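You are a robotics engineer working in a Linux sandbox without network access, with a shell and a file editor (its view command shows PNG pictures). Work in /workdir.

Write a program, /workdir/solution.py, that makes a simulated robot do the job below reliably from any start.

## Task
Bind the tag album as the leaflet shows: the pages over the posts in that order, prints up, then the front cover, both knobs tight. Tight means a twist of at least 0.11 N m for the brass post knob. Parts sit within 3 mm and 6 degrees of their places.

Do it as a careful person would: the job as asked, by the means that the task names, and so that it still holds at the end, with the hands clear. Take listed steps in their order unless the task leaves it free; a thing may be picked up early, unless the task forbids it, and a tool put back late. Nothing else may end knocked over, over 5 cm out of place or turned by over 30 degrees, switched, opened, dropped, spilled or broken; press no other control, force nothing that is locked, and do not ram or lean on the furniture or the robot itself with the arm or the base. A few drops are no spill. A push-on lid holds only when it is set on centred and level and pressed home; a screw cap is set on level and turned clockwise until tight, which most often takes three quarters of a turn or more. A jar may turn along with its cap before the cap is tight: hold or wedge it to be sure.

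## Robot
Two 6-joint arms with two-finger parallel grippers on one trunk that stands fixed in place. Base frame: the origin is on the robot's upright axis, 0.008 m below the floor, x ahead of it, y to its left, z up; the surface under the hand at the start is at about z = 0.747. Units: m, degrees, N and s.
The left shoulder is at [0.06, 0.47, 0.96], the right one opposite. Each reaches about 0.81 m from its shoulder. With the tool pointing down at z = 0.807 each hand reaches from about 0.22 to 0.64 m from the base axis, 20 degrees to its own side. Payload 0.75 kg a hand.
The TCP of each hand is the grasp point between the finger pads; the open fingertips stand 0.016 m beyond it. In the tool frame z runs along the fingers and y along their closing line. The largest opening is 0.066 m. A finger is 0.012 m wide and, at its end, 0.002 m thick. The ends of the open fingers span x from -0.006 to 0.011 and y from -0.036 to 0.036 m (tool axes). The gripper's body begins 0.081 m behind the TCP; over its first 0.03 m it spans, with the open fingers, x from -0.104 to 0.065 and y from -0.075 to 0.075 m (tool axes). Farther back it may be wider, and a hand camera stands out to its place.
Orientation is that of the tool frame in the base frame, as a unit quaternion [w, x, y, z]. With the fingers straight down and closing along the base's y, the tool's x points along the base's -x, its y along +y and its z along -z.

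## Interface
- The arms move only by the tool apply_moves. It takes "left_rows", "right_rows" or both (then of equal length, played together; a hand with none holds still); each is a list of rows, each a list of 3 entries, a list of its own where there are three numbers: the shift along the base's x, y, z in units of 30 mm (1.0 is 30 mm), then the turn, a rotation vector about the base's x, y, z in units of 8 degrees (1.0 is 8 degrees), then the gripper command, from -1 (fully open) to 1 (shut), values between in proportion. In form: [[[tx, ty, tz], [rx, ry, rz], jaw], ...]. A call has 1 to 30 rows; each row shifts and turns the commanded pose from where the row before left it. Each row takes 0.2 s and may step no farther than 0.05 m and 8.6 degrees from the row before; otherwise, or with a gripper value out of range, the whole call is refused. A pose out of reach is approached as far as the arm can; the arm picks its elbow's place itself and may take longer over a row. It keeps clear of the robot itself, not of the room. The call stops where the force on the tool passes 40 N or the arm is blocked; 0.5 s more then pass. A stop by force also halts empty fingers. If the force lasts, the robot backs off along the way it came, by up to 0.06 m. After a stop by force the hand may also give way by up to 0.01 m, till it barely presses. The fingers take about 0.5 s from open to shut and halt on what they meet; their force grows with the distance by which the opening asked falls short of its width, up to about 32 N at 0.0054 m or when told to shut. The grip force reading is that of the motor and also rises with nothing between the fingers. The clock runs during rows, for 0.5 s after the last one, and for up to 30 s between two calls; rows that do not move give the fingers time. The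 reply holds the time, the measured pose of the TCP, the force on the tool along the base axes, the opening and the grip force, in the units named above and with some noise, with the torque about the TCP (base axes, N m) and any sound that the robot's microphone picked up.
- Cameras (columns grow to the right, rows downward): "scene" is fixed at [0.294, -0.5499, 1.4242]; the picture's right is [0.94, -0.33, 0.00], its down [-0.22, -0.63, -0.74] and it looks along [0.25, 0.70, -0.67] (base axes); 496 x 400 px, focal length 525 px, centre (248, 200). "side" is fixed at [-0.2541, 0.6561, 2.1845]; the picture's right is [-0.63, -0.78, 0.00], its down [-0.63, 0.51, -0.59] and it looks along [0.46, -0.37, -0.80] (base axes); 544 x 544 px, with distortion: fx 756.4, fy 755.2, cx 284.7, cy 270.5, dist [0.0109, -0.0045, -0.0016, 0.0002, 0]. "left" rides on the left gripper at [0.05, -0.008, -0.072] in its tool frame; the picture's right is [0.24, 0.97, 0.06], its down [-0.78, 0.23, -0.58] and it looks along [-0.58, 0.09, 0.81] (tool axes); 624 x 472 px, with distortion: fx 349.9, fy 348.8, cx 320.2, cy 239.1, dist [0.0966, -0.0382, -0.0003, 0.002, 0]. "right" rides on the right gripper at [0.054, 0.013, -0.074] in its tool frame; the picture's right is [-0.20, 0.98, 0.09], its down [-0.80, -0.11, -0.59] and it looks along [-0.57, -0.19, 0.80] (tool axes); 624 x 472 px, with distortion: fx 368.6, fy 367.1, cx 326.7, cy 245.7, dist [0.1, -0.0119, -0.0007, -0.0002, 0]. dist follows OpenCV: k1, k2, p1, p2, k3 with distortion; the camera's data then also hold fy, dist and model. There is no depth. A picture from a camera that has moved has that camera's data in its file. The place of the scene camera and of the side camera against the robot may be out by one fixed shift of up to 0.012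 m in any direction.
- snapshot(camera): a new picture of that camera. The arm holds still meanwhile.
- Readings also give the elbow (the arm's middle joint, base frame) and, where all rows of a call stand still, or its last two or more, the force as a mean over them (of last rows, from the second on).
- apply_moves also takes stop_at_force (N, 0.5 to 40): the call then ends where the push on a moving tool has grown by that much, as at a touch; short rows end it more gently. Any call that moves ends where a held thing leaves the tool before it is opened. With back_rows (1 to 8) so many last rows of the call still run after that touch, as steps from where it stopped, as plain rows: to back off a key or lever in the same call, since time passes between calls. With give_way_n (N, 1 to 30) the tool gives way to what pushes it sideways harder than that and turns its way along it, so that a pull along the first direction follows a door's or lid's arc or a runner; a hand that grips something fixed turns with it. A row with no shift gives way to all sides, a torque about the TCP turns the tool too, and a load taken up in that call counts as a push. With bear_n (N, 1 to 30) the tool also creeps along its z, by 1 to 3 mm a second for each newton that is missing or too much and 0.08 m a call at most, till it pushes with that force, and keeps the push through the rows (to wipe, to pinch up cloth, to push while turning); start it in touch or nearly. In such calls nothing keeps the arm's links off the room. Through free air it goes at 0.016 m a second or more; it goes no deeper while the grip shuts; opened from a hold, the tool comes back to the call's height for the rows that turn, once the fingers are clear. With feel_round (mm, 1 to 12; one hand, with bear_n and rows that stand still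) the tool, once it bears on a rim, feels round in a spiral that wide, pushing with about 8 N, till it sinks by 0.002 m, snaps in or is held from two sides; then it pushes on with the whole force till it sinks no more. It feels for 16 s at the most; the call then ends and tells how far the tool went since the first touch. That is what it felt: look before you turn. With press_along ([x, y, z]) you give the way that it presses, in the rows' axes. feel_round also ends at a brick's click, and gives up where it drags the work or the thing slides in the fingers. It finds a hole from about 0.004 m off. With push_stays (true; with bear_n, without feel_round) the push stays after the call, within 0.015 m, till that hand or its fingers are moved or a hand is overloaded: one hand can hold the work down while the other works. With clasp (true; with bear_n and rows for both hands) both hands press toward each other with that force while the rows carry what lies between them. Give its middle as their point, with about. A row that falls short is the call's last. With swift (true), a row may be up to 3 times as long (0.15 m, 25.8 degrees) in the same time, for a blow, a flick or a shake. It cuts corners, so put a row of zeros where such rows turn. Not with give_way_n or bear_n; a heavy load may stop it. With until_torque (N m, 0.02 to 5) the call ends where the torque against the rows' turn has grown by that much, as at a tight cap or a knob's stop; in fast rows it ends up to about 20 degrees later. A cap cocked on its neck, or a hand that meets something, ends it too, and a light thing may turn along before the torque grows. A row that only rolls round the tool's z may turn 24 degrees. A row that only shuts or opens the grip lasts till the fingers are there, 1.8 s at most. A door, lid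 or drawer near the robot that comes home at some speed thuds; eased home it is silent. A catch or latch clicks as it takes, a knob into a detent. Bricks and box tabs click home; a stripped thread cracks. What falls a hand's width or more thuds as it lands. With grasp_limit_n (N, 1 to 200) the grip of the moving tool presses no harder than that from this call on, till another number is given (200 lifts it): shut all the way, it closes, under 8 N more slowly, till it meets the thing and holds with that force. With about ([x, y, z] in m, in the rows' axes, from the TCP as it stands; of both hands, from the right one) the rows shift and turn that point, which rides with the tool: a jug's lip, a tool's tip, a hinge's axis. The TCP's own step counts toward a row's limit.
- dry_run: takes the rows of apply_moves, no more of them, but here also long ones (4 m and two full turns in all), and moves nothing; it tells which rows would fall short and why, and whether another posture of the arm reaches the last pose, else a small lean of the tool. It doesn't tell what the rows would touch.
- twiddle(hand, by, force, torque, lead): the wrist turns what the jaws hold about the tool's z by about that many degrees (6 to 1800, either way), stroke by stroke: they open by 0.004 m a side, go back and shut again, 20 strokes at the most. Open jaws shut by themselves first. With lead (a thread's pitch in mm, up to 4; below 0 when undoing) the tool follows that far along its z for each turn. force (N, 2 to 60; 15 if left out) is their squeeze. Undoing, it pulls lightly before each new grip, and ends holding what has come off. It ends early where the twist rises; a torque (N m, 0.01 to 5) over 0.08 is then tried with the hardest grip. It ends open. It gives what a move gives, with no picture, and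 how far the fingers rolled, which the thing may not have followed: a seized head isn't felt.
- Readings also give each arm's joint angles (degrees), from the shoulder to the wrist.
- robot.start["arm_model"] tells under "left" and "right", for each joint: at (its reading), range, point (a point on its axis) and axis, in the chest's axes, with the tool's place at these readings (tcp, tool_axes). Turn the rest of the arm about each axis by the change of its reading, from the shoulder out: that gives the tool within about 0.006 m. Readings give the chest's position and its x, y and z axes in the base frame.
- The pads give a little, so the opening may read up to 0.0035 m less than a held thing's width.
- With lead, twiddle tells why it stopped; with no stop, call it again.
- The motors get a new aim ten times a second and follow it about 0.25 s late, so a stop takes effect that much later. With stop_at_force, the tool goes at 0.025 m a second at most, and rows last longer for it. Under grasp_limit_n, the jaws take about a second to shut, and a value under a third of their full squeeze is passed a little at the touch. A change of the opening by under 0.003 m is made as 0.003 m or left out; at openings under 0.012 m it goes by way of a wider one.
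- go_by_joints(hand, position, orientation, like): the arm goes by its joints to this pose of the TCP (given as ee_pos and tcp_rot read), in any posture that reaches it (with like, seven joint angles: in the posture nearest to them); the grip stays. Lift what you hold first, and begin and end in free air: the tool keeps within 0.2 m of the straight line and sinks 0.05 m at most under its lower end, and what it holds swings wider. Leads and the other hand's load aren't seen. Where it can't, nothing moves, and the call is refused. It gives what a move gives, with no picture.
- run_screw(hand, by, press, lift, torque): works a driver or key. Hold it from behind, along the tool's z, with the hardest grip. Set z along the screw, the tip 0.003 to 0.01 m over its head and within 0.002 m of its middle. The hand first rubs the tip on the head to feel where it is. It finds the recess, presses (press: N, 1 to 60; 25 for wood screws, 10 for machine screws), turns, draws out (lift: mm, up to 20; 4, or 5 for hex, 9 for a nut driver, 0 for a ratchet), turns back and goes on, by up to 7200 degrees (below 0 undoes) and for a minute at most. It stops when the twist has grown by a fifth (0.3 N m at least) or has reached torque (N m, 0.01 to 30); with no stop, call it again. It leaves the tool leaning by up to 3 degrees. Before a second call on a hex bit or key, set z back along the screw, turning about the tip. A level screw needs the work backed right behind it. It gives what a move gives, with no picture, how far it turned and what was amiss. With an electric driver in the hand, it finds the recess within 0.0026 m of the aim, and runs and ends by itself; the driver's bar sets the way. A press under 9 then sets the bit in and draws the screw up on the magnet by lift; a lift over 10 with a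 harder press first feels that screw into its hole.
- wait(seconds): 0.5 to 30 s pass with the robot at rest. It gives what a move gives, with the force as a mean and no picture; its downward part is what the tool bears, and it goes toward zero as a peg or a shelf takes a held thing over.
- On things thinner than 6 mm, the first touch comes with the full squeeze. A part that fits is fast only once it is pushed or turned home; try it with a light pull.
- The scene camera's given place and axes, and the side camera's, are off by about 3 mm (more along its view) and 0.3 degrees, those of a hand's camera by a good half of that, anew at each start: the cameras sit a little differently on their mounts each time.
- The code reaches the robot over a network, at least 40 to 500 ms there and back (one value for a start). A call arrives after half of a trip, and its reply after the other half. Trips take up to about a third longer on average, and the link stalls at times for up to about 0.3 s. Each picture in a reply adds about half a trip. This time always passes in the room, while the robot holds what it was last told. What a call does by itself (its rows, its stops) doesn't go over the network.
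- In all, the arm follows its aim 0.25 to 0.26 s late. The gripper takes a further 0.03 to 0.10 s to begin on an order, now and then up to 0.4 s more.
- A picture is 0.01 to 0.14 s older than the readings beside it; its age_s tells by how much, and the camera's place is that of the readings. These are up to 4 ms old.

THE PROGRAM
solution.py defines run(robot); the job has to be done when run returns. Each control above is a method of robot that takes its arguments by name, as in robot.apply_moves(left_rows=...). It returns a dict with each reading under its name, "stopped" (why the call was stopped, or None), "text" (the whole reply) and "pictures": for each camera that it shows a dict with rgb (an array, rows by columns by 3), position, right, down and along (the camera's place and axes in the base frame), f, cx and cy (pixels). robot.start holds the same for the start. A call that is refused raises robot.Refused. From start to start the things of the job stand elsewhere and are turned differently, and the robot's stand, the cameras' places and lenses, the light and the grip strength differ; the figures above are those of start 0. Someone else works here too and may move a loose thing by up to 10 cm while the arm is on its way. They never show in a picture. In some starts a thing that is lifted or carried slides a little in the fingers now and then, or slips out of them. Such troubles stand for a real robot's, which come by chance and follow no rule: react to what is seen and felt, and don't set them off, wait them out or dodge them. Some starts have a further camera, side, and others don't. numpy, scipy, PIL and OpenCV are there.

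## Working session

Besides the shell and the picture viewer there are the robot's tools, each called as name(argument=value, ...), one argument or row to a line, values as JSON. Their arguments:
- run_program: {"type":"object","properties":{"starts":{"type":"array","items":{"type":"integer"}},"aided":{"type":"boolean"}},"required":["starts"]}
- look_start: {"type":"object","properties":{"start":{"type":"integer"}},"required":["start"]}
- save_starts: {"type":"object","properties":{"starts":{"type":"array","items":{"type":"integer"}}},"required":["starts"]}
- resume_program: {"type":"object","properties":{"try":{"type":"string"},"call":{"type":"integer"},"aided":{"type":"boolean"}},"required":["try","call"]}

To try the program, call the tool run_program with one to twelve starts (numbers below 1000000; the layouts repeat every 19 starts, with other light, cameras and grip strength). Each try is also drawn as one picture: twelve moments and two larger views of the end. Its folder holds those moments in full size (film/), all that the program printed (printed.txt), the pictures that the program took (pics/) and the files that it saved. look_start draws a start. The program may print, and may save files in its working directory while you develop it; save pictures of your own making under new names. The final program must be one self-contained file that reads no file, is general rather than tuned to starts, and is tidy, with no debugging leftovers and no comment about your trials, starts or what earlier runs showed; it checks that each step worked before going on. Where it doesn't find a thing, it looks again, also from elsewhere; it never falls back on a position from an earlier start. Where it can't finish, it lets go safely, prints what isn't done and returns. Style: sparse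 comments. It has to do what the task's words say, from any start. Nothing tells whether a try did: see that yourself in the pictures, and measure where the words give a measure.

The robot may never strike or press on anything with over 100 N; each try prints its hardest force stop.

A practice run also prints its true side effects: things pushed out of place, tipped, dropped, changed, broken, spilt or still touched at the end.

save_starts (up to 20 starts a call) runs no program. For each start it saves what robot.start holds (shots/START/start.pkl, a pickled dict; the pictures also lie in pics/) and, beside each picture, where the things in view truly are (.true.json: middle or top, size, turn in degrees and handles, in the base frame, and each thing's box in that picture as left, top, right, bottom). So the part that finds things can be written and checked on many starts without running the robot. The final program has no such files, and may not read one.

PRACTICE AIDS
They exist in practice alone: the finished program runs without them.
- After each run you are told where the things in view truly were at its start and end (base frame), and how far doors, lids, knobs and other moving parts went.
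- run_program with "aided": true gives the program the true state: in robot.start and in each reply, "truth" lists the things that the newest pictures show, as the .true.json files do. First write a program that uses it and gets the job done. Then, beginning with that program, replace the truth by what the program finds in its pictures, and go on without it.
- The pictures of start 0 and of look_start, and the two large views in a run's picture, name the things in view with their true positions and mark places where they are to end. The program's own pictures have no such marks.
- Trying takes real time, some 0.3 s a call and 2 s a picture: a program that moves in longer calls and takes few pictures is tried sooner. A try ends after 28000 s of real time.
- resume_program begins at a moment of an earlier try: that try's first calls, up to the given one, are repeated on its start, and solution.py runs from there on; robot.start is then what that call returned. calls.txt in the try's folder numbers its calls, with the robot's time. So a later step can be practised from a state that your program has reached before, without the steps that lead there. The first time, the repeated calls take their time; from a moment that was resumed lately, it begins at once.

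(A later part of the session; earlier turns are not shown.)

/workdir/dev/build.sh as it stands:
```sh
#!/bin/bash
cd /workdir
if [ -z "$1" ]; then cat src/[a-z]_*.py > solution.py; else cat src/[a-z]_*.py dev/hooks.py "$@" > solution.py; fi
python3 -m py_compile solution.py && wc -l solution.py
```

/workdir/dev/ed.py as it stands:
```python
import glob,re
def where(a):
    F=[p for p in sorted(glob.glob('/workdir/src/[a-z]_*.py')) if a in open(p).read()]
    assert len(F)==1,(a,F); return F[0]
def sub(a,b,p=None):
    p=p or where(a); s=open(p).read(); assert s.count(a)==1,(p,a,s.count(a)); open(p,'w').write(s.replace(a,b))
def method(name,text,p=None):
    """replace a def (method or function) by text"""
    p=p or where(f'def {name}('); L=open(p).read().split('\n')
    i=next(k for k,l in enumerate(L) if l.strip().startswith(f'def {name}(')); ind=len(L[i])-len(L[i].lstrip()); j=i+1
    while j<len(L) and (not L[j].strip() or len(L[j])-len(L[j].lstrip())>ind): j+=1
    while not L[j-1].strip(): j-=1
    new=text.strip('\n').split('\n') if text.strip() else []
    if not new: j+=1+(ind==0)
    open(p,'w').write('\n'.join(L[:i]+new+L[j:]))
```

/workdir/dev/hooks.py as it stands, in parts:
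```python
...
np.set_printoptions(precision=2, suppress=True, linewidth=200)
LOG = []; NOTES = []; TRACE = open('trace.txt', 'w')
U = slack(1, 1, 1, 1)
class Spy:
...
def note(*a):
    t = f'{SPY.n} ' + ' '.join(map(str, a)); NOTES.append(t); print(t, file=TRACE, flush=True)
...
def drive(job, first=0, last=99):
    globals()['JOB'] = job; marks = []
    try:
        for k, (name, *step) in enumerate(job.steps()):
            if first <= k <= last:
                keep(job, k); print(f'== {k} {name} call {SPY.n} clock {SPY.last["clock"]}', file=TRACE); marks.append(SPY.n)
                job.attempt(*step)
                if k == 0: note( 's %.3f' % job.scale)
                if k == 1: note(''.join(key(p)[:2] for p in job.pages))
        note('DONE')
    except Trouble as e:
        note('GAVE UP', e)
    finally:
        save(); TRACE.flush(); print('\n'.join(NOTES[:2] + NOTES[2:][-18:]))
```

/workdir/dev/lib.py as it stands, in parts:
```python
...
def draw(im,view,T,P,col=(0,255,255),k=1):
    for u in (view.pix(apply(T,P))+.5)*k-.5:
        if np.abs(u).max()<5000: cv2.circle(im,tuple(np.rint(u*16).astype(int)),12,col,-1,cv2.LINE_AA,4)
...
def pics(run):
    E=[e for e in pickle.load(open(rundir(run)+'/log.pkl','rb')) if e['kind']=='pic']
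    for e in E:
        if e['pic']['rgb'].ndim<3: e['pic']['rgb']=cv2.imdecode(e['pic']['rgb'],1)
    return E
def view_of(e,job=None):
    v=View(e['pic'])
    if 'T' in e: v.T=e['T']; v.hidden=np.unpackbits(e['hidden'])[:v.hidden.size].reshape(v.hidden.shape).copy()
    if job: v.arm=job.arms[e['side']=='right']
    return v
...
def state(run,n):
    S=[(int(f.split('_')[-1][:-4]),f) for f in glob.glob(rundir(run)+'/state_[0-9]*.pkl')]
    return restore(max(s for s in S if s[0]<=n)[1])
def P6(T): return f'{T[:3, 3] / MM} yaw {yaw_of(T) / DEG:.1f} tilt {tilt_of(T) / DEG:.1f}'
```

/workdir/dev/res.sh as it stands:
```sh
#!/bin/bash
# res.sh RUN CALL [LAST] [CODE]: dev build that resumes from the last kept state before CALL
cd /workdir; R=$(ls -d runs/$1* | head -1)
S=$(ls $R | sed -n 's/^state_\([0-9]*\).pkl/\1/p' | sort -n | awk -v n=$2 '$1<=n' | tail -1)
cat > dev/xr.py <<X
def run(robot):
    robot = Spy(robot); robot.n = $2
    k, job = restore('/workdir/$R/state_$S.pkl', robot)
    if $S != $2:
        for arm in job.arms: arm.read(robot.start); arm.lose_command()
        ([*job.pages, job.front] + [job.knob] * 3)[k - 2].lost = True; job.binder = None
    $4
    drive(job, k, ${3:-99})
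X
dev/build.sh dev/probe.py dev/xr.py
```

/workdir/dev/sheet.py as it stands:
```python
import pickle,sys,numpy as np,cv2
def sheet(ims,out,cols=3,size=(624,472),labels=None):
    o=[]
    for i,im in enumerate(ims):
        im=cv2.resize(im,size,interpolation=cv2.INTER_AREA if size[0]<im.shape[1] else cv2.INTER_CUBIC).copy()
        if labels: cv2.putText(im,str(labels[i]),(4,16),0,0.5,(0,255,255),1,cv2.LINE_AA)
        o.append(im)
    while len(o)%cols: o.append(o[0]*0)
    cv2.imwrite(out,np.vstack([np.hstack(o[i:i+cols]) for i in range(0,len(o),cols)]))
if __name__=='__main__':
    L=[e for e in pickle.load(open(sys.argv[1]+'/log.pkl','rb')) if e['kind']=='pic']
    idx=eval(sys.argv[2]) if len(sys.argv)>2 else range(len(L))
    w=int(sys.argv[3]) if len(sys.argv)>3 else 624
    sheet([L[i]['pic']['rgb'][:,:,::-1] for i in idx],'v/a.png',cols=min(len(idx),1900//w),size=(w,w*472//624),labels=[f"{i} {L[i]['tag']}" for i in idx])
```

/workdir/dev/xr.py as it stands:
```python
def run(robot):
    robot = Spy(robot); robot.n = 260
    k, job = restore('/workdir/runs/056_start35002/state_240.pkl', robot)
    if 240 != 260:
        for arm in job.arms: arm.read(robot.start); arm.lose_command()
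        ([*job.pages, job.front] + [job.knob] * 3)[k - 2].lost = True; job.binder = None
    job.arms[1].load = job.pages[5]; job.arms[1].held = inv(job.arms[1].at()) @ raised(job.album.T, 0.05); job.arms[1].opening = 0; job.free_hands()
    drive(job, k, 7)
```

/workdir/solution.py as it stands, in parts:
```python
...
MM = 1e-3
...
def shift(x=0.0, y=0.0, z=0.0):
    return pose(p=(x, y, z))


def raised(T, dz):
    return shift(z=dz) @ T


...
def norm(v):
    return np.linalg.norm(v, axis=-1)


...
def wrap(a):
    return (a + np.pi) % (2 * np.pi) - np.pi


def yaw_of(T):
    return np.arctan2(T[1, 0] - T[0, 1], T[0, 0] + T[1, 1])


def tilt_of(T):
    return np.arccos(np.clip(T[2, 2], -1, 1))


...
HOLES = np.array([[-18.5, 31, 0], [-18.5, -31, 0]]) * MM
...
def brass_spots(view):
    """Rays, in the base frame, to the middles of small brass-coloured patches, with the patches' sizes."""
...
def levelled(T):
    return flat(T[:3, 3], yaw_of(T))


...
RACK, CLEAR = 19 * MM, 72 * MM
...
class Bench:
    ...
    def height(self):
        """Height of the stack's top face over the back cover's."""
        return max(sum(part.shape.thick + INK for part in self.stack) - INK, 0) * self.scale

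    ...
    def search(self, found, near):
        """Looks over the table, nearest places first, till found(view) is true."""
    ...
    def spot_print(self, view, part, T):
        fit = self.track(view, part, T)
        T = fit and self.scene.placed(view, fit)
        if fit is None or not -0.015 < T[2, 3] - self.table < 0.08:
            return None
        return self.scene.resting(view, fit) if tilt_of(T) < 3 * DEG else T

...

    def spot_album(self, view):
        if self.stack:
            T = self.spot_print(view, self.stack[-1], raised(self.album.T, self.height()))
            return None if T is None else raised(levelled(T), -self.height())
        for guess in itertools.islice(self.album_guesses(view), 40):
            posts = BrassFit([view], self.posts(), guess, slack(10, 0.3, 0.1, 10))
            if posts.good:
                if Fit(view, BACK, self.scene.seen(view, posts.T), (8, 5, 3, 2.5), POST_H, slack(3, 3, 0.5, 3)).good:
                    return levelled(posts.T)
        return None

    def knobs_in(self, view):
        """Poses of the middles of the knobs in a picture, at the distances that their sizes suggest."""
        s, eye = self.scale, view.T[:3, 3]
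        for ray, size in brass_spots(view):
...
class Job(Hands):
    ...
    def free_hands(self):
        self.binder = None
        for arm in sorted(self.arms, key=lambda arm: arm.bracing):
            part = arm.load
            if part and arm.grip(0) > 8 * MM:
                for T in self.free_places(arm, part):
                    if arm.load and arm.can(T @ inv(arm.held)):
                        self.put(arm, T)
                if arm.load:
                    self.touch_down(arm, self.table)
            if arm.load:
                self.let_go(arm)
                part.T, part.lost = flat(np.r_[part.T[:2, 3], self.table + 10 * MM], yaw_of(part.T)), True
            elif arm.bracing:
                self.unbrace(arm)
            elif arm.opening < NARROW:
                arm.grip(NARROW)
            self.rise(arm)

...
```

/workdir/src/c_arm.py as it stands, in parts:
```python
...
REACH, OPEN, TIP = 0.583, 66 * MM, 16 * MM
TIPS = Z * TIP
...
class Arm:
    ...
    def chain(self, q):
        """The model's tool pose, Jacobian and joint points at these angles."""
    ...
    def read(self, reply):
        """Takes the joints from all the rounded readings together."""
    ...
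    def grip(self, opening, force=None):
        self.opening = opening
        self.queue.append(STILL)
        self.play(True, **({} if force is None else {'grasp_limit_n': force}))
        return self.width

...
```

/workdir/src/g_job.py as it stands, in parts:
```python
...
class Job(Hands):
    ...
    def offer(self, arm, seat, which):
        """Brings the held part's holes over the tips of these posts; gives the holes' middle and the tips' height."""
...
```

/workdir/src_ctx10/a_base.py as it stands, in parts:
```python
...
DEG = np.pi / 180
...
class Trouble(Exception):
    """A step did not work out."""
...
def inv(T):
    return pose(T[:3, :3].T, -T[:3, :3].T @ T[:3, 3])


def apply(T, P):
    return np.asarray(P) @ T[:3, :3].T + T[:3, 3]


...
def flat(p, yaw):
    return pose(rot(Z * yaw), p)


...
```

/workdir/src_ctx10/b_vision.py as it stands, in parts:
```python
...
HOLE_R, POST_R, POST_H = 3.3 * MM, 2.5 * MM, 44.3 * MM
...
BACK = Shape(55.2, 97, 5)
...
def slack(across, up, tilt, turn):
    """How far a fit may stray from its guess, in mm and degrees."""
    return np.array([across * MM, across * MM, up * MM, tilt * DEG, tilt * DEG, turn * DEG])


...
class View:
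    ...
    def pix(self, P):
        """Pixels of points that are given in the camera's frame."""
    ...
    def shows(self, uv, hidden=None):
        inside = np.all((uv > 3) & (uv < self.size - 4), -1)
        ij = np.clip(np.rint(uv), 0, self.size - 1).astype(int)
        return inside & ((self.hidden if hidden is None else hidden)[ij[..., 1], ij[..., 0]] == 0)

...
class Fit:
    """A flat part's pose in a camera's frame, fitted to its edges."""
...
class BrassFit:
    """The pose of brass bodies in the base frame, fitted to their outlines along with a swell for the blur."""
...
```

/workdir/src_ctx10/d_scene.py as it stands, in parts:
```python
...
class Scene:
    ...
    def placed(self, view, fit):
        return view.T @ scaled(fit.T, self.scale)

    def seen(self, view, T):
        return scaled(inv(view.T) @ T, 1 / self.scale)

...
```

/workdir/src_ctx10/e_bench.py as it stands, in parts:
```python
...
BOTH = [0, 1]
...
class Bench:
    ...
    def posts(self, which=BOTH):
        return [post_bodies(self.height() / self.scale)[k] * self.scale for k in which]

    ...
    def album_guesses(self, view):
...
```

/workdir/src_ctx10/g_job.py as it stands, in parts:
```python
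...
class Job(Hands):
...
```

```bash
cd /workdir && cat > dev/t94.py <<'E'
exec(open('/workdir/dev/lib.py').read())
job=state('056_start35005',50); s=job.scale
for e in pics('056_start35005'):
    if e['n']<48: continue
    t=[x for x in e['truth'] if 'back' in x['name']]
    if not t: continue
    v=view_of(e,job); job.album.T=e['album']; t0=time.time()
    Tt=flat([.392,.042,.742],64*DEG); vis=v.shows(v.pix(apply(inv(v.T)@Tt,np.vstack(job.posts())))).mean()
    if vis<.5: continue
    out=[]
    for g in itertools.islice(job.album_guesses(v),40):
        p=BrassFit([v],job.posts(),g,slack(10,5,8,10),(16,12,8,5,3,3))
        if p.good:
            f=Fit(v,BACK,job.scene.seen(v,p.T),(12,8,5,3,2.5),POST_H,slack(4,4,3,4))
            if f.share>.5: out.append(f'\n      {p.hits} {p.share:.2f} {P6(p.T)} | {f.good} {f.share:.2f} {P6(job.scene.placed(v,f))}')
    print(e['n'],e['side'][0],'vis %.2f'%vis,'%.1fs'%(time.time()-t0),*out[:2])
E
python3 dev/t94.py; dev/res.sh 057_start35002 263 7
```

```text
52 l vis 1.00 0.1s 
      [45 44] 0.93 [389.81  38.35 742.62] yaw 63.6 tilt 7.3 | True 0.86 [386.54  39.55 745.03] yaw 61.3 tilt 11.8
54 l vis 1.00 0.2s 
      [48 44] 0.96 [389.26  38.61 742.83] yaw 63.8 tilt 7.1 | True 0.88 [387.4   39.17 745.52] yaw 61.8 tilt 11.3 
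      [48 44] 0.96 [389.27  38.62 742.8 ] yaw 63.8 tilt 7.1 | True 0.88 [387.4   39.17 745.52] yaw 61.8 tilt 11.3
56 l vis 1.00 0.2s 
      [45 43] 0.92 [390.25  38.22 742.43] yaw 63.6 tilt 7.3 | True 0.83 [386.86  39.18 745.75] yaw 61.4 tilt 12.2
85 l vis 0.97 0.2s 
      [46 45] 0.95 [389.59  38.6  742.12] yaw 64.1 tilt 7.1 | True 0.72 [386.6   40.4  744.31] yaw 64.0 tilt 7.1 
      [46 45] 0.95 [389.55  38.64 742.18] yaw 64.1 tilt 7.0 | True 0.73 [386.59  40.4  744.33] yaw 64.0 tilt 7.1
87 l vis 1.00 0.2s 
      [14 45] 0.61 [395.49  36.59 735.23] yaw 63.0 tilt 3.3 | True 0.63 [392.    36.83 743.71] yaw 64.3 tilt 6.5 
      [14 45] 0.61 [395.49  36.59 735.22] yaw 63.0 tilt 3.3 | True 0.63 [392.06  36.8  743.72] yaw 64.3 tilt 6.4
89 l vis 0.71 0.0s 
      [14 47] 0.98 [389.32  38.88 743.02] yaw 64.2 tilt 7.1 | True 0.98 [388.89  39.39 743.8 ] yaw 64.0 tilt 6.7
91 l vis 1.00 0.1s 
      [44 43] 0.91 [389.89  38.57 742.03] yaw 63.9 tilt 7.0 | True 0.93 [389.76  39.54 741.66] yaw 63.1 tilt 8.5 
      [44 43] 0.91 [389.9   38.58 742.03] yaw 63.9 tilt 7.0 | True 0.93 [389.76  39.54 741.66] yaw 63.1 tilt 8.5
95 l vis 0.92 0.0s
98 l vis 1.00 0.2s 
      [40 46] 0.90 [389.23  38.7  742.62] yaw 64.1 tilt 6.8 | True 0.86 [388.55  38.89 743.58] yaw 64.0 tilt 7.0 
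      [40 46] 0.90 [389.26  38.68 742.58] yaw 64.1 tilt 6.8 | True 0.86 [388.55  38.89 743.58] yaw 64.0 tilt 7.0
101 l vis 0.78 0.1s
104 l vis 1.00 0.2s 
      [12 46] 0.60 [396.63  36.58 735.14] yaw 62.6 tilt 2.8 | True 0.63 [392.27  36.91 743.65] yaw 64.2 tilt 6.7 
      [13 46] 0.61 [396.58  36.59 735.2 ] yaw 62.6 tilt 2.8 | True 0.64 [392.26  36.91 743.65] yaw 64.2 tilt 6.6
106 l vis 0.67 0.1s 
      [18 48] 1.00 [389.23  38.8  742.85] yaw 64.2 tilt 7.1 | True 0.91 [388.28  39.49 745.11] yaw 64.2 tilt 5.6 
      [15 31] 0.73 [390.37  37.61 734.87] yaw 65.2 tilt 3.4 | True 0.90 [387.84  39.6  746.19] yaw 64.3 tilt 4.5
108 l vis 1.00 0.1s 
      [44 44] 0.92 [389.74  38.67 742.07] yaw 63.9 tilt 7.2 | True 0.93 [389.54  39.68 741.69] yaw 63.2 tilt 8.5
110 l vis 1.00 0.2s 
      [48 43] 0.95 [389.39  38.4  742.74] yaw 63.8 tilt 7.3 | True 0.78 [386.34  39.38 746.42] yaw 61.7 tilt 12.1 
      [48 43] 0.95 [389.36  38.4  742.84] yaw 63.8 tilt 7.3 | True 0.78 [386.34  39.38 746.42] yaw 61.7 tilt 12.1
112 l vis 1.00 0.2s 
      [48 44] 0.96 [389.28  38.58 743.31] yaw 63.8 tilt 7.2 | True 0.88 [387.23  39.21 746.07] yaw 61.7 tilt 11.6 
      [48 44] 0.96 [389.27  38.59 743.34] yaw 63.8 tilt 7.2 | True 0.88 [387.23  39.21 746.08] yaw 61.7 tilt 11.6
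114 l vis 1.00 0.3s 
      [48 44] 0.96 [390.06  38.41 742.51] yaw 63.7 tilt 7.2 | True 0.82 [387.1   39.41 745.13] yaw 61.3 tilt 12.1 
      [48 44] 0.96 [390.04  38.41 742.55] yaw 63.8 tilt 7.2 | True 0.82 [387.09  39.42 745.12] yaw 61.3 tilt 12.1
116 l vis 1.00 0.2s 
      [44 47] 0.95 [389.12  39.11 742.76] yaw 64.2 tilt 6.6 | True 0.88 [388.63  39.2  743.46] yaw 64.0 tilt 6.9 
      [44 47] 0.95 [389.14  39.09 742.72] yaw 64.2 tilt 6.6 | True 0.88 [388.63  39.2  743.47] yaw 64.0 tilt 6.9
119 l vis 0.92 0.0s
122 l vis 1.00 0.1s 
      [18 47] 0.68 [395.5   37.12 735.76] yaw 62.5 tilt 3.5 | False 0.59 [392.56  36.66 743.46] yaw 64.3 tilt 6.7 
      [18 47] 0.68 [395.5   37.12 735.77] yaw 62.5 tilt 3.5 | False 0.59 [392.55  36.67 743.48] yaw 64.3 tilt 6.7
124 l vis 0.73 0.0s 
      [24 46] 0.97 [389.17  38.79 742.3 ] yaw 64.2 tilt 7.3 | True 0.93 [387.77  39.58 745.54] yaw 64.4 tilt 5.0
126 l vis 1.00 0.1s 
      [44 44] 0.92 [389.59  38.86 742.04] yaw 63.9 tilt 7.0 | True 0.91 [389.51  39.8  741.56] yaw 63.1 tilt 8.5 
      [44 44] 0.92 [389.55  38.87 742.1 ] yaw 63.9 tilt 7.0 | True 0.91 [389.51  39.8  741.56] yaw 63.1 tilt 8.5
2012 solution.py
```

resume_program(
  try="057_start35002",
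  call=263,
  aided=true,
)

```text
start 35002: the program ran to its end; ended at 549 s after 100 calls; force stops 0; side effects: none; picture: runs/059_start35002/film.png
truly, at the start (base frame, m): album back cover middle [0.515, -0.041, 0.764], turned 46.0 degrees; blue album page middle [0.625, 0.159, 0.758], turned 74.0 degrees; yellow album page middle [0.612, -0.149, 0.757], turned 94.0 degrees; red album page middle [0.617, 0.269, 0.758], turned 111.0 degrees; green album page middle [0.616, -0.25, 0.757], turned 123.0 degrees; pink album page middle [0.496, 0.153, 0.758], turned 75.0 degrees; purple album page middle [0.486, -0.252, 0.757], turned -82.0 degrees; orange album page middle [0.48, -0.156, 0.757], turned -91.0 degrees; album front cover middle [0.493, 0.251, 0.758], turned -56.0 degrees; brass post knob middle [0.587, -0.326, 0.754], turned 51.0 degrees; brass post knob middle [0.509, -0.349, 0.754], turned -73.0 degrees; page board middle [0.552, 0.207, 0.748], turned -85.0 degrees; cover board middle [0.55, -0.239, 0.747], turned -87.0 degrees
truly, at the end (base frame, m): album back cover middle [0.305, -0.001, 0.764], turned 89.0 degrees; blue album page middle [0.302, -0.001, 0.747], turned 90.0 degrees; yellow album page middle [0.3, -0.001, 0.751], turned 89.0 degrees; red album page middle [0.3, -0.001, 0.756], turned 90.0 degrees; green album page middle [0.301, 0.0, 0.76], turned 89.0 degrees; pink album page middle [0.302, 0.0, 0.764], turned 89.0 degrees; purple album page middle [0.301, -0.002, 0.769], turned 89.0 degrees; orange album page middle [0.48, -0.156, 0.757], turned -91.0 degrees; album front cover middle [0.493, 0.251, 0.758], turned -56.0 degrees; brass post knob middle [0.587, -0.326, 0.754], turned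 51.0 degrees; brass post knob middle [0.509, -0.349, 0.754], turned -73.0 degrees; cover board middle [0.55, -0.239, 0.747], turned -87.0 degrees; page board middle [0.552, 0.207, 0.748], turned -85.0 degrees; yellow t-shirt middle [0.378, -0.709, 0.768], its own corners (two of the hem, then the upper outer ends) [[0.441, -0.725, 0.742], [0.41, -0.639, 0.742], [0.379, -0.612, 0.741], [0.424, -0.79, 0.741]], the middle of its top edge [0.278, -0.691, 0.742], 20% lying open
290 TROUBLE the purple page has moved ['fetch', 'take', 'seize']
299 TROUBLE the purple page is not where it was ['take', 'seize', 'inspect']
335 TROUBLE the left arm was stopped: stopped in row 4 (left hand): the held thing ['go', 'follow', 'play']
363 DONE
```

```bash
cd /workdir && cp final_v1.py solution.py && python3 - <<'E'
exec(open('/workdir/dev/ed.py').read())
method('album_guesses','''
    def album_guesses(self, view, lift):
        yield self.album.T if lift else levelled(self.album.T)
        s, eye = self.scale, view.T[:3, 3]
        z = self.table + lift + BACK.thick * s
        spots = [eye + ray * (z + POST_H * s / 2 - eye[2]) / ray[2] for ray, _ in brass_spots(view) if ray[2] < -0.3]
        for a, b in itertools.permutations(spots, 2):
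            if abs(norm(a - b) - norm(HOLES[0] - HOLES[1]) * s) < 9 * MM:
                yield flat(np.r_[(a + b)[:2] / 2, z], np.arctan2(b[0] - a[0], a[1] - b[1])) @ shift(-HOLES[0, 0] * s)

    def album_fits(self, view, lift, loose):
        """Fits of the posts, from guesses this high above the table, that the back cover's edges bear out."""
        for guess in itertools.islice(self.album_guesses(view, lift), 40):
            posts = BrassFit([view], self.posts(), guess, loose)
            if posts.good or (posts.hits.max() > 30 and posts.share > 0.8):
                if Fit(view, BACK, self.scene.seen(view, posts.T), (8, 5, 3, 2.5), POST_H, slack(3, 3, 0.5, 3)).good:
                    yield posts
''')
method('spot_album','''
    def spot_album(self, view):
        """The album's pose: level, unless the bare back cover clearly rests on something."""
        if self.stack:
            T = self.spot_print(view, self.stack[-1], raised(self.album.T, self.height()))
            return None if T is None else raised(levelled(T), -self.height())
        level = next(self.album_fits(view, 0, slack(10, 0.3, 0.1, 10)), None)
        for lift in (6 * MM, RACK):
            for fit in self.album_fits(view, lift, slack(10, 5, 8, 10)):
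                propped = tilt_of(fit.T) > 3 * DEG or fit.T[2, 3] > self.table + 11 * MM
                if propped and fit.share > 0.8 and fit.hits.sum() > (level.hits.sum() + 10 if level else 0):
                    return fit.T
        return levelled(level.T) if level else None
''')
sub("part.T, part.lost = flat(np.r_[part.T[:2, 3], self.table + 10 * MM], yaw_of(part.T)), True",
    "part.T, part.lost = flat(np.r_[part.T[:2, 3], self.table + part.shape.thick], yaw_of(part.T)), True")
E
cat > dev/t94.py <<'E'
exec(open('/workdir/dev/lib.py').read())
for run in sys.argv[1:]:
  for d in sorted(glob.glob(f'/workdir/runs/{run}*')):
    run=d[14:]; job=state(run,50); out=''; worst=0; last=None
    for e in pics(run):
        if e['n']<22 or e['album'] is None: continue
        t=[x for x in e['truth'] or [] if 'back' in x['name']]
        if 'offer' in e['tag']: break
        if not t or e['held'] is not None: continue
        v=view_of(e,job); job.album.T=e['album'] if last is None or '35005' not in run else last; t0=time.time()
        T=job.spot_album(v); worst=max(worst,time.time()-t0)
        if T is not None: last=T
        out+=f" {e['n']}:"+('-' if T is None else '%.0f,%.0f,z%.0f,y%.0f,t%.0f'%(*(T[:2,3]-t[0]['centre'][:2])/MM,(T[2,3]-job.table)/MM,wrap(yaw_of(T)-t[0]['yaw']*DEG)/DEG,tilt_of(T)/DEG))
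    print(run,'%.1fs'%worst,out)
E
python3 dev/t94.py 056 049 044 043
```

```text
056_start35001 0.3s  22:- 23:- 26:13,7,z5,y1,t0 28:5,0,z5,y-1,t0 31:5,-2,z5,y-1,t0 33:4,-2,z5,y-1,t0 36:- 38:- 40:5,-0,z5,y-1,t0 43:5,-0,z5,y-1,t0 57:4,1,z4,y-0,t0 59:- 62:-
056_start35002 0.8s  22:- 23:- 25:- 27:13,9,z5,y1,t0 30:3,-3,z5,y-0,t0 32:2,-3,z5,y-0,t0 34:- 36:- 39:2,-1,z5,y-0,t0 43:1,-1,z5,y-0,t0 59:- 62:- 76:3,0,z4,y-1,t0 78:- 81:-
056_start35003 0.8s  22:- 23:- 26:2,6,z5,y0,t0 28:2,6,z5,y0,t0 31:2,6,z5,y1,t0 33:1,7,z5,y1,t0 36:- 38:- 40:1,7,z5,y1,t0 43:1,7,z5,y1,t0 57:1,5,z6,y1,t0 59:- 62:-
056_start35004 0.5s  22:- 23:- 26:-1,1,z5,y-0,t0 28:-2,-1,z4,y-0,t0 31:-1,-1,z4,y0,t0 33:-1,-1,z4,y0,t0 35:- 37:- 39:- 41:- 44:- 47:-1,0,z4,y-0,t0 51:-1,0,z4,y-0,t0 65:0,-0,z2,y-0,t0 67:- 70:-
056_start35005 0.5s  22:- 23:- 26:-12,-9,z5,y-1,t0 28:-6,-3,z5,y-0,t0 31:-6,-3,z5,y-0,t0 33:-6,-3,z5,y-0,t0 36:- 38:- 40:-5,-2,z5,y-0,t0 43:-5,-2,z5,y-0,t0 52:-3,-4,z11,y-0,t7 54:-3,-3,z11,y-0,t7 56:-2,-4,z11,y-0,t7 58:- 60:- 62:- 65:- 67:- 69:- 71:- 73:- 75:- 77:- 79:- 81:- 83:- 85:-3,-3,z11,y0,t7 87:-3,-3,z10,y0,t7 89:-3,-3,z11,y0,t7 91:-3,-3,z11,y0,t7 95:- 98:-3,-3,z11,y0,t7 101:- 104:-3,-3,z11,y0,t7 106:-3,-3,z11,y0,t7 108:-3,-3,z11,y-0,t7 110:-3,-4,z11,y-0,t7 112:-3,-3,z12,y-0,t7 114:-2,-4,z11,y-0,t7 116:-3,-3,z11,y0,t7 119:- 122:-3,-3,z11,y0,t7 124:-3,-3,z11,y0,t7 126:-3,-3,z11,y0,t7
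056_start35006 0.3s  22:- 23:- 25:-0,3,z5,y-1,t0 27:-3,-1,z7,y-2,t0 30:-5,-4,z7,y-2,t0 32:-6,-4,z7,y-1,t0 35:- 37:- 39:-7,0,z7,y-0,t0 42:-7,1,z7,y-0,t0 56:-7,-1,z6,y-0,t0 58:- 63:-
049_start30112 0.4s  22:- 23:- 25:- 27:8,5,z5,y0,t0 30:2,1,z5,y-0,t0 32:2,0,z5,y-0,t0 34:- 36:- 38:3,-0,z5,y-0,t0 42:3,-1,z5,y0,t0 56:- 59:- 73:4,1,z3,y-1,t0 75:- 80:-
049_start30119 0.8s  22:- 23:- 25:- 27:13,9,z5,y1,t0 30:10,-5,z5,y-2,t0 32:5,-2,z5,y-2,t0 34:- 36:- 39:0,-1,z5,y-0,t0 42:0,-0,z5,y-0,t0 58:- 61:- 75:3,0,z4,y-0,t0 77:- 80:-
044_start30101 0.0s 
044_start30102 0.0s 
044_start30103 0.0s 
044_start30104 0.0s 
044_start30105 0.0s 
044_start30106 0.0s 
044_start30107 0.0s 
044_start30108 0.0s Traceback (most recent call last):
  File "/workdir/dev/t94.py", line 4, in <module>
    run=d[14:]; job=state(run,50); out=''; worst=0; last=None
                    ~~~~~^^^^^^^^
  File "<string>", line 31, in state
ValueError: max() iterable argument is empty
```

```bash
cd /workdir && cat > dev/t95.py <<'E'
exec(open('/workdir/dev/lib.py').read())
job=state('056_start35005',50); E={e['n']:e for e in pics('056_start35005')}; ims=[]
job.album.T=E[91]['album']; T=job.spot_album(view_of(E[91],job))
for n in 95,101,119:
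    v=view_of(E[n],job); im=v.rgb[:,:,::-1].copy()
    p=BrassFit([v],job.posts(),T,slack(10,5,8,10)); f=Fit(v,BACK,job.scene.seen(v,p.T),(8,5,3,2.5),POST_H,slack(3,3,.5,3))
    print(p.hits,p.share,p.good,f.good,f.share,P6(p.T), apply(inv(T)@E[n]['hand'],TIPS)/MM)
    draw(im,v,inv(v.T)@T,np.vstack(job.posts())); draw(im,v,inv(v.T)@T,BACK.P*job.scale,(0,255,0)); im[v.hidden>0]//=2; ims.append(im)
sheet(ims,'v/a.png',3,(500,378))
E
python3 dev/t95.py
```

```text
[ 0 42] 0.46153846153846156 False True 0.7407407407407407 [393.07  37.12 740.79] yaw 63.3 tilt 1.6 [-1.35 -6.01  6.3 ]
[ 0 46] 0.6133333333333333 False True 0.725 [392.8   36.75 740.13] yaw 64.1 tilt 1.5 [-3.08 -9.72  5.81]
[ 0 43] 0.5058823529411764 False False 0.6 [392.55  37.1  740.98] yaw 64.1 tilt 1.3 [-4.9  -7.26  3.44]
```

View /workdir/v/a.png

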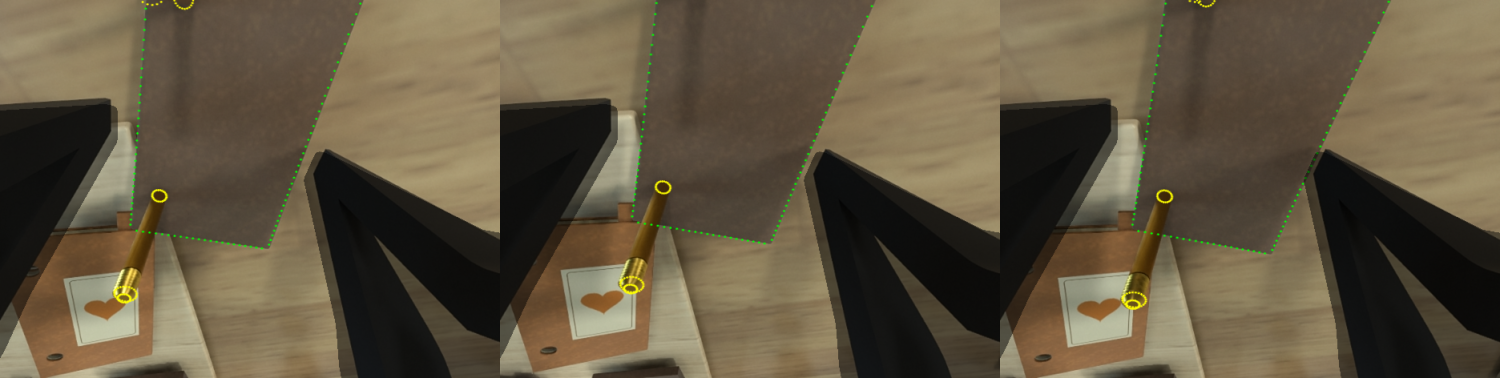

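```bash
cd /workdir && cat >> dev/t95.py <<'E'
print(P6(T))
sheet([E[n]['pic']['rgb'][:70,150:290,::-1] for n in (95,101,119)],'v/a.png',3,(420,210))
E
python3 dev/t95.py | tail -1
```

```text
[389.89  38.57 742.02] yaw 63.9 tilt 7.0
```

View /workdir/v/a.png

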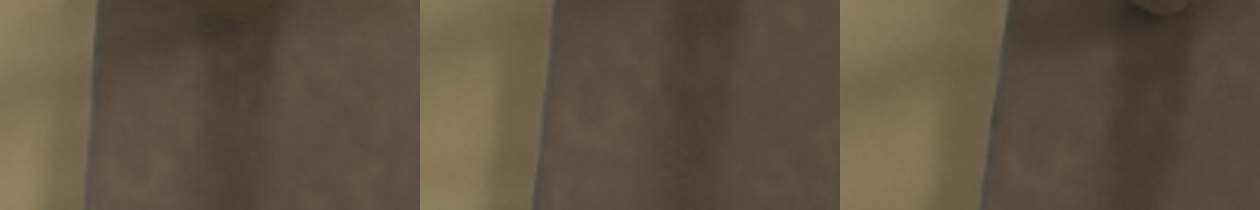

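```bash
cd /workdir && python3 - <<'E'
exec(open('/workdir/dev/ed.py').read())
method('album_fits','''
    def album_fits(self, view, guesses, loose, which=BOTH):
        """Fits of the posts that the back cover's edges bear out."""
        for guess in itertools.islice(guesses, 40):
            posts = BrassFit([view], self.posts(which), guess, loose)
            if posts.good:
                if Fit(view, BACK, self.scene.seen(view, posts.T), (8, 5, 3, 2.5), POST_H, slack(3, 3, 0.5, 3)).good:
                    yield posts
''')
method('spot_album','''
    def spot_album(self, view):
        """The album's pose: level, unless the bare back cover clearly rests on something."""
        if self.stack:
            T = self.spot_print(view, self.stack[-1], raised(self.album.T, self.height()))
            return None if T is None else raised(levelled(T), -self.height())
        level = self.album_fits(view, self.album_guesses(view, 0), slack(10, 0.3, 0.1, 10))
        unmoved = [self.album_fits(view, [self.album.T], slack(1, 0.1, 0.1, 0.1), [k]) for k in BOTH]
        best = next(itertools.chain(level, *unmoved * (not self.album.lost)), None)
        for lift in (6 * MM, RACK):
            for fit in self.album_fits(view, self.album_guesses(view, lift), slack(10, 5, 8, 10)):
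                propped = tilt_of(fit.T) > 3 * DEG or fit.T[2, 3] > self.table + 11 * MM
                if propped and fit.share > 0.8 and fit.hits.sum() > (best.hits.sum() + 10 if best else 0):
                    return fit.T
        return best and (best.T if tilt_of(best.T) > 3 * DEG else levelled(best.T))
''')
E
python3 dev/t94.py 056 049; grep -n "class Part" -A14 src/d_scene.py; dev/res.sh 056_start35005 52 3 "job.album.lost = True; job.pages[0].lost = False; job.album.T = flat([0.40, 0.05, job.table + 0.005], 1.0); job.arms[0].opening = OPEN"
```

```text
056_start35001 0.3s  22:- 23:- 26:13,7,z5,y1,t0 28:5,0,z5,y-1,t0 31:5,-2,z5,y-1,t0 33:4,-2,z5,y-1,t0 36:- 38:- 40:5,-0,z5,y-1,t0 43:5,-0,z5,y-1,t0 57:4,1,z4,y-0,t0 59:- 62:-
056_start35002 0.8s  22:- 23:- 25:- 27:13,9,z5,y1,t0 30:3,-3,z5,y-0,t0 32:2,-3,z5,y-0,t0 34:- 36:- 39:2,-1,z5,y-0,t0 43:1,-1,z5,y-0,t0 59:- 62:- 76:3,0,z4,y-1,t0 78:- 81:-
056_start35003 0.8s  22:- 23:- 26:2,6,z5,y0,t0 28:2,6,z5,y0,t0 31:2,6,z5,y0,t0 33:1,7,z5,y1,t0 36:- 38:- 40:1,7,z5,y1,t0 43:1,7,z5,y1,t0 57:1,5,z6,y1,t0 59:- 62:-
056_start35004 0.5s  22:- 23:- 26:-1,1,z5,y-0,t0 28:-2,-1,z4,y-0,t0 31:-1,-1,z4,y0,t0 33:-1,-1,z4,y0,t0 35:- 37:- 39:- 41:- 44:- 47:-1,0,z4,y-0,t0 51:-1,0,z4,y-0,t0 65:0,-0,z2,y-0,t0 67:- 70:-
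056_start35005 0.5s  22:- 23:- 26:-12,-9,z5,y-1,t0 28:-6,-3,z5,y-0,t0 31:-6,-3,z5,y-0,t0 33:-6,-3,z5,y-0,t0 36:- 38:- 40:-5,-2,z5,y-0,t0 43:-5,-2,z5,y-0,t0 52:-3,-4,z11,y-0,t7 54:-3,-3,z11,y-0,t7 56:-2,-4,z11,y-0,t7 58:- 60:- 62:- 65:- 67:- 69:- 71:- 73:- 75:- 77:- 79:- 81:- 83:- 85:-3,-3,z11,y0,t7 87:-3,-3,z10,y0,t7 89:-3,-3,z11,y0,t7 91:-3,-3,z11,y0,t7 95:-3,-3,z11,y0,t7 98:-3,-3,z11,y0,t7 101:-3,-3,z11,y0,t7 104:-3,-3,z11,y0,t7 106:-3,-3,z11,y0,t7 108:-3,-3,z11,y-0,t7 110:-3,-4,z11,y-0,t7 112:-3,-3,z12,y-0,t7 114:-2,-4,z11,y-0,t7 116:-3,-3,z11,y0,t7 119:-3,-3,z11,y0,t7 122:-3,-3,z11,y0,t7 124:-3,-3,z11,y0,t7 126:-3,-3,z11,y0,t7
056_start35006 0.2s  22:- 23:- 25:-0,3,z5,y-1,t0 27:-3,-1,z7,y-2,t0 30:-4,-4,z7,y-2,t0 32:-6,-4,z7,y-1,t0 35:- 37:- 39:-7,0,z7,y-0,t0 42:-7,1,z7,y-0,t0 56:-7,-1,z6,y-0,t0 58:- 63:-
049_start30112 0.4s  22:- 23:- 25:- 27:8,5,z5,y0,t0 30:2,1,z5,y-0,t0 32:2,0,z5,y-0,t0 34:- 36:- 38:3,-0,z5,y-0,t0 42:3,-1,z5,y0,t0 56:- 59:- 73:4,1,z3,y-1,t0 75:- 80:-
049_start30119 0.8s  22:- 23:- 25:- 27:13,9,z5,y1,t0 30:10,-5,z5,y-2,t0 32:5,-2,z5,y-2,t0 34:- 36:- 39:0,-1,z5,y-0,t0 42:0,-0,z5,y-0,t0 58:- 61:- 75:3,0,z4,y-0,t0 77:- 80:-
30:class Part:
31-    def __init__(self, shape, T, name=None):
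32-        self.shape, self.T, self.name, self.lost = shape, SEARCH_START if T is None else T, name, T is None
33-        self.tints, self.sights, self.snags = [], [], []
34-
35-    @property
36-    def tint(self):
37-        return np.median(self.tints, 0)
38-
39-    def unlike(self, tone):
40-        """How far a tint is from the part's; the hue of a pale colour counts for less."""
41-        own = self.tint
42-        return np.hypot(np.sqrt(norm(own[:2]) * norm(tone[:2])) * wrap(hue(tone) - hue(own)), 0.3 * (own[2] - tone[2]))
43-
44-
2024 solution.py
```

resume_program(
  try="056_start35005",
  call=52,
  aided=true,
)

```text
start 35005: the program ran to its end; ended at 233 s after 90 calls; force stops 0; side effects: none; picture: runs/060_start35005/film.png
truly, at the start (base frame, m): album back cover middle [0.483, 0.078, 0.758], turned 24.0 degrees; blue album page middle [0.595, 0.252, 0.75], turned -83.0 degrees; yellow album page middle [0.464, 0.24, 0.75], turned -91.0 degrees; red album page middle [0.584, 0.352, 0.75], turned 101.0 degrees; green album page middle [0.444, -0.152, 0.75], turned -69.0 degrees; pink album page middle [0.448, 0.348, 0.75], turned -58.0 degrees; purple album page middle [0.594, -0.169, 0.75], turned 71.0 degrees; orange album page middle [0.465, -0.045, 0.75], turned 68.0 degrees; album front cover middle [0.609, -0.062, 0.75], turned -94.0 degrees; brass post knob middle [0.552, -0.262, 0.747], turned -125.0 degrees; brass post knob middle [0.433, -0.245, 0.747], turned 88.0 degrees; cover board middle [0.521, -0.143, 0.74], turned -97.0 degrees; page board middle [0.517, 0.299, 0.74], turned -85.0 degrees
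truly, at the end (base frame, m): album back cover middle [0.317, 0.001, 0.758], turned 90.0 degrees; blue album page middle [0.314, 0.0, 0.74], turned 90.0 degrees; yellow album page middle [0.313, 0.001, 0.744], turned 91.0 degrees; red album page middle [0.584, 0.352, 0.75], turned 101.0 degrees; green album page middle [0.444, -0.152, 0.75], turned -69.0 degrees; pink album page middle [0.448, 0.348, 0.75], turned -58.0 degrees; purple album page middle [0.594, -0.169, 0.75], turned 71.0 degrees; orange album page middle [0.466, -0.044, 0.75], turned 68.0 degrees; album front cover middle [0.609, -0.062, 0.75], turned -94.0 degrees; brass post knob middle [0.552, -0.262, 0.747], turned -125.0 degrees; brass post knob middle [0.433, -0.245, 0.747], turned 88.0 degrees; cover board middle [0.521, -0.143, 0.74], turned -97.0 degrees; yellow t-shirt middle [0.343, -0.619, 0.76], its own corners (two of the hem, then the upper outer ends) [[0.406, -0.637, 0.734], [0.377, -0.55, 0.734], [0.346, -0.523, 0.733], [0.388, -0.701, 0.733]], the middle of its top edge [0.243, -0.599, 0.734], 20% lying open; page board middle [0.517, 0.299, 0.74], turned -85.0 degrees
63 TROUBLE the left arm was stopped: stopped in row 4 (left hand): the held thing ['go', 'follow', 'play']
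142 DONE
```

```bash
cd /workdir && cat > dev/xdrop.py <<'E'
_thread = Job.thread; DROPPED = []; RNG = np.random.default_rng()
def thread(self, arm, part, seat):
    if part not in DROPPED:
        DROPPED.append(part); d = RNG.normal(0, 1.0, 2)
        point, z = self.offer(arm, seat @ shift(*d * MM), BOTH)
        arm.grip(OPEN); note('let go of', part.name, d)
        raise Trouble('test')
    _thread(self, arm, part, seat)
Job.thread = thread
def run(robot):
    drive(Job(Spy(robot)), 0, 9)
E
sed -i 's/NOTES\[2:\]\[-18:\]/NOTES[2:][-SHOWN:]/; s/^LOG = \[\]; NOTES/SHOWN = 18; LOG = []; NOTES/' dev/hooks.py; echo "SHOWN = 3" >> dev/xdrop.py; dev/build.sh dev/xdrop.py
```

```text
1997 solution.py
```

run_program(
  starts=[35001,35006],
  aided=true,
)

```text
start 35001: the program ran to its end; ended at 903 s after 479 calls; force stops 0; side effects: none; picture: runs/061_start35001/film.png
truly, at the start (base frame, m): album back cover middle [0.441, 0.069, 0.772], turned -8.0 degrees; blue album page middle [0.472, 0.212, 0.765], turned 109.0 degrees; yellow album page middle [0.613, -0.176, 0.765], turned 102.0 degrees; red album page middle [0.593, -0.076, 0.765], turned -73.0 degrees; green album page middle [0.459, 0.303, 0.765], turned 103.0 degrees; pink album page middle [0.47, -0.204, 0.765], turned -83.0 degrees; purple album page middle [0.447, -0.108, 0.765], turned -97.0 degrees; orange album page middle [0.601, 0.226, 0.765], turned 93.0 degrees; album front cover middle [0.595, 0.32, 0.766], turned 82.0 degrees; brass post knob middle [0.603, -0.279, 0.762], turned -172.0 degrees; brass post knob middle [0.512, -0.256, 0.762], turned -61.0 degrees; cover board middle [0.536, -0.177, 0.755], turned -77.0 degrees; page board middle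 [0.529, 0.265, 0.755], turned -85.0 degrees
truly, at the end (base frame, m): album back cover middle [0.304, -0.007, 0.772], turned -93.0 degrees; blue album page middle [0.308, -0.007, 0.754], turned -93.0 degrees; yellow album page middle [0.307, -0.008, 0.759], turned -93.0 degrees; red album page middle [0.308, -0.007, 0.763], turned -93.0 degrees; green album page middle [0.308, -0.007, 0.768], turned -93.0 degrees; pink album page middle [0.308, -0.007, 0.772], turned -93.0 degrees; purple album page middle [0.308, -0.008, 0.777], turned -93.0 degrees; orange album page middle [0.308, -0.006, 0.781], turned -93.0 degrees; album front cover middle [0.304, -0.007, 0.786], turned -93.0 degrees; brass post knob middle [0.603, -0.279, 0.762], turned -172.0 degrees; brass post knob middle [0.512, -0.256, 0.762], turned -61.0 degrees; page board middle [0.529, 0.265, 0.755], turned -85.0 degrees; cover board middle [0.536, -0.177, 0.755], turned -77.0 degrees
33 s 1.023
38 blyeregrpipuor
471 let go of the front cover [-0.91  0.53]
471 TROUBLE test ['attempt', 'bind', 'thread']
479 DONE

start 35006: the program ran to its end; ended at 619 s after 395 calls; force stops 0; side effects: none; picture: runs/061_start35006/film.png
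truly, at the start (base frame, m): album back cover middle [0.526, 0.023, 0.762], turned 21.0 degrees; blue album page middle [0.509, -0.226, 0.756], turned 121.0 degrees; yellow album page middle [0.477, -0.129, 0.756], turned 114.0 degrees; red album page middle [0.648, -0.192, 0.756], turned -85.0 degrees; green album page middle [0.616, 0.304, 0.757], turned 114.0 degrees; pink album page middle [0.628, 0.212, 0.757], turned -81.0 degrees; purple album page middle [0.624, -0.087, 0.756], turned -74.0 degrees; orange album page middle [0.475, 0.283, 0.757], turned -81.0 degrees; album front cover middle [0.487, 0.186, 0.757], turned -93.0 degrees; brass post knob middle [0.62, -0.278, 0.753], turned -54.0 degrees; brass post knob middle [0.52, -0.294, 0.753], turned -142.0 degrees; yellow t-shirt middle [0.42, -0.667, 0.767], its own corners (two of the hem, then the upper outer ends) [[0.484, -0.682, 0.741], [0.45, -0.596, 0.741], [0.418, -0.571, 0.74], [0.469, -0.747, 0.74]], the middle of its top edge [0.319, -0.652, 0.741], 20% lying open; page board middle [0.548, 0.249, 0.747], turned -80.0 degrees
truly, at the end (base frame, m): album back cover middle [0.32, 0.009, 0.762], turned 90.0 degrees; blue album page middle [0.316, 0.01, 0.746], turned 90.0 degrees; yellow album page middle [0.317, 0.01, 0.75], turned 90.0 degrees; red album page middle [0.317, 0.01, 0.754], turned 90.0 degrees; green album page middle [0.316, 0.01, 0.758], turned 90.0 degrees; pink album page middle [0.315, 0.01, 0.762], turned 90.0 degrees; purple album page middle [0.317, 0.009, 0.767], turned 90.0 degrees; orange album page middle [0.316, 0.009, 0.771], turned 90.0 degrees; album front cover middle [0.32, 0.009, 0.775], turned 90.0 degrees; brass post knob middle [0.62, -0.278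, 0.753], turned -54.0 degrees; brass post knob middle [0.52, -0.294, 0.753], turned -142.0 degrees; cover board middle [0.572, -0.192, 0.747], turned -75.0 degrees; page board middle [0.548, 0.249, 0.747], turned -80.0 degrees; yellow t-shirt middle [0.42, -0.667, 0.767], its own corners (two of the hem, then the upper outer ends) [[0.484, -0.682, 0.741], [0.45, -0.596, 0.741], [0.418, -0.571, 0.74], [0.469, -0.747, 0.74]], the middle of its top edge [0.319, -0.652, 0.741], 20% lying open
32 s 0.933
37 blyeregrpipuor
388 let go of the front cover [-0.81  0.18]
388 TROUBLE test ['attempt', 'bind', 'thread']
395 DONE
```

```bash
cd /workdir && cp final_v1.py solution.py; cat > dev/t96.py <<'E'
import sys,glob,re
for d in sorted(glob.glob(f'/workdir/runs/{sys.argv[1]}*')):
    print('\n'+d[14:],end=''); last=None; on=False
    for l in open(d+'/trace.txt'):
        if 'let go of' in l: print('\n'+l.strip().replace('let go of the ',''),end=' '); on=True; last=None
        elif l.startswith('=='): on=False
        elif on and ' spot ' in l and 'back cover' not in l:
            m=re.search(r'\[\(\[([^\]]*)\], ([-\d.]+), (\d+)\)',l)
            if m:
                s='(%d,%d,%d y%.0f t%s)'%(*[round(1000*float(v)) for v in m.group(1).split(',')],float(m.group(2)),m.group(3))+('?' if 'False' in l else '')
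                if s!=last: print(s,end=' '); last=s
        elif on and 'TROUBLE' in l and 'test' not in l: print('<'+l.split()[0]+' '+re.sub(r'the \w+ (page|cover) ','',l.split('TROUBLE ')[1].split(' [')[0])[:16]+'>',end=' ')
        elif 'GAVE UP' in l or 'DONE' in l: print(l.strip()[:30],end=' ')
E
python3 dev/t96.py 061
```

```text
061_start35001
74 blue page [ 0.62 -0.46] (309,1,754 y-89 t0) 
123 yellow page [ 0.27 -0.95] (308,0,759 y-90 t0) 
171 red page [-0.75  0.82] (310,-8,782 y-90 t44)? (310,-8,782 y-90 t44) <185 cannot be taken > (310,-8,782 y-90 t43) <192 cannot be taken > (311,-8,782 y-90 t43) <199 cannot be taken > (312,-7,781 y-90 t41) <206 cannot be taken > (312,-8,781 y-90 t40) <213 cannot be taken > (312,-35,761 y-90 t26) <220 cannot be taken > (313,-75,759 y-89 t22) <244 the album has mo> (273,-149,749 y90 t0) (310,-1,764 y-90 t0) 
310 green page [ 1.94 -0.35] (310,-1,768 y-90 t0) 
340 pink page [ 0.79 -0.51] (310,-1,773 y-89 t0) 
370 purple page [ 0.15 -0.68] (311,-2,777 y-90 t0) 
398 orange page [ 0.86 -1.05] (310,-16,782 y-93 t0) (272,-149,749 y90 t0) (308,-6,782 y-93 t0) 
471 front cover [-0.91  0.53] (304,-7,786 y-93 t0) 479 DONE 
061_start35006
72 blue page [-1.21  0.56] (314,0,746 y91 t0) 
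97 yellow page [-1.18  0.63] (314,-1,750 y90 t0) 
140 red page [-0.33  0.27] (314,0,754 y90 t0) 
167 green page [-1.03 -1.14] (313,28,759 y91 t0)? (313,28,759 y91 t0) 
197 pink page [-0.69  0.19] <201 is not in the ha> (314,40,779 y88 t42)? (314,40,779 y88 t42) <216 cannot be taken > (317,63,763 y88 t0) 
276 purple page [-0.37 -0.52] (314,1,778 y91 t27) <288 sticks on the po> (316,3,778 y91 t27) <295 sticks on the po> (317,6,778 y90 t15) <297 is not on the po> (283,149,741 y90 t0) (317,9,767 y90 t0) 
361 orange page [-0.91  1.26] (316,9,771 y90 t0) 
388 front cover [-0.81  0.18] (320,9,775 y90 t0) 395 DONE 
```

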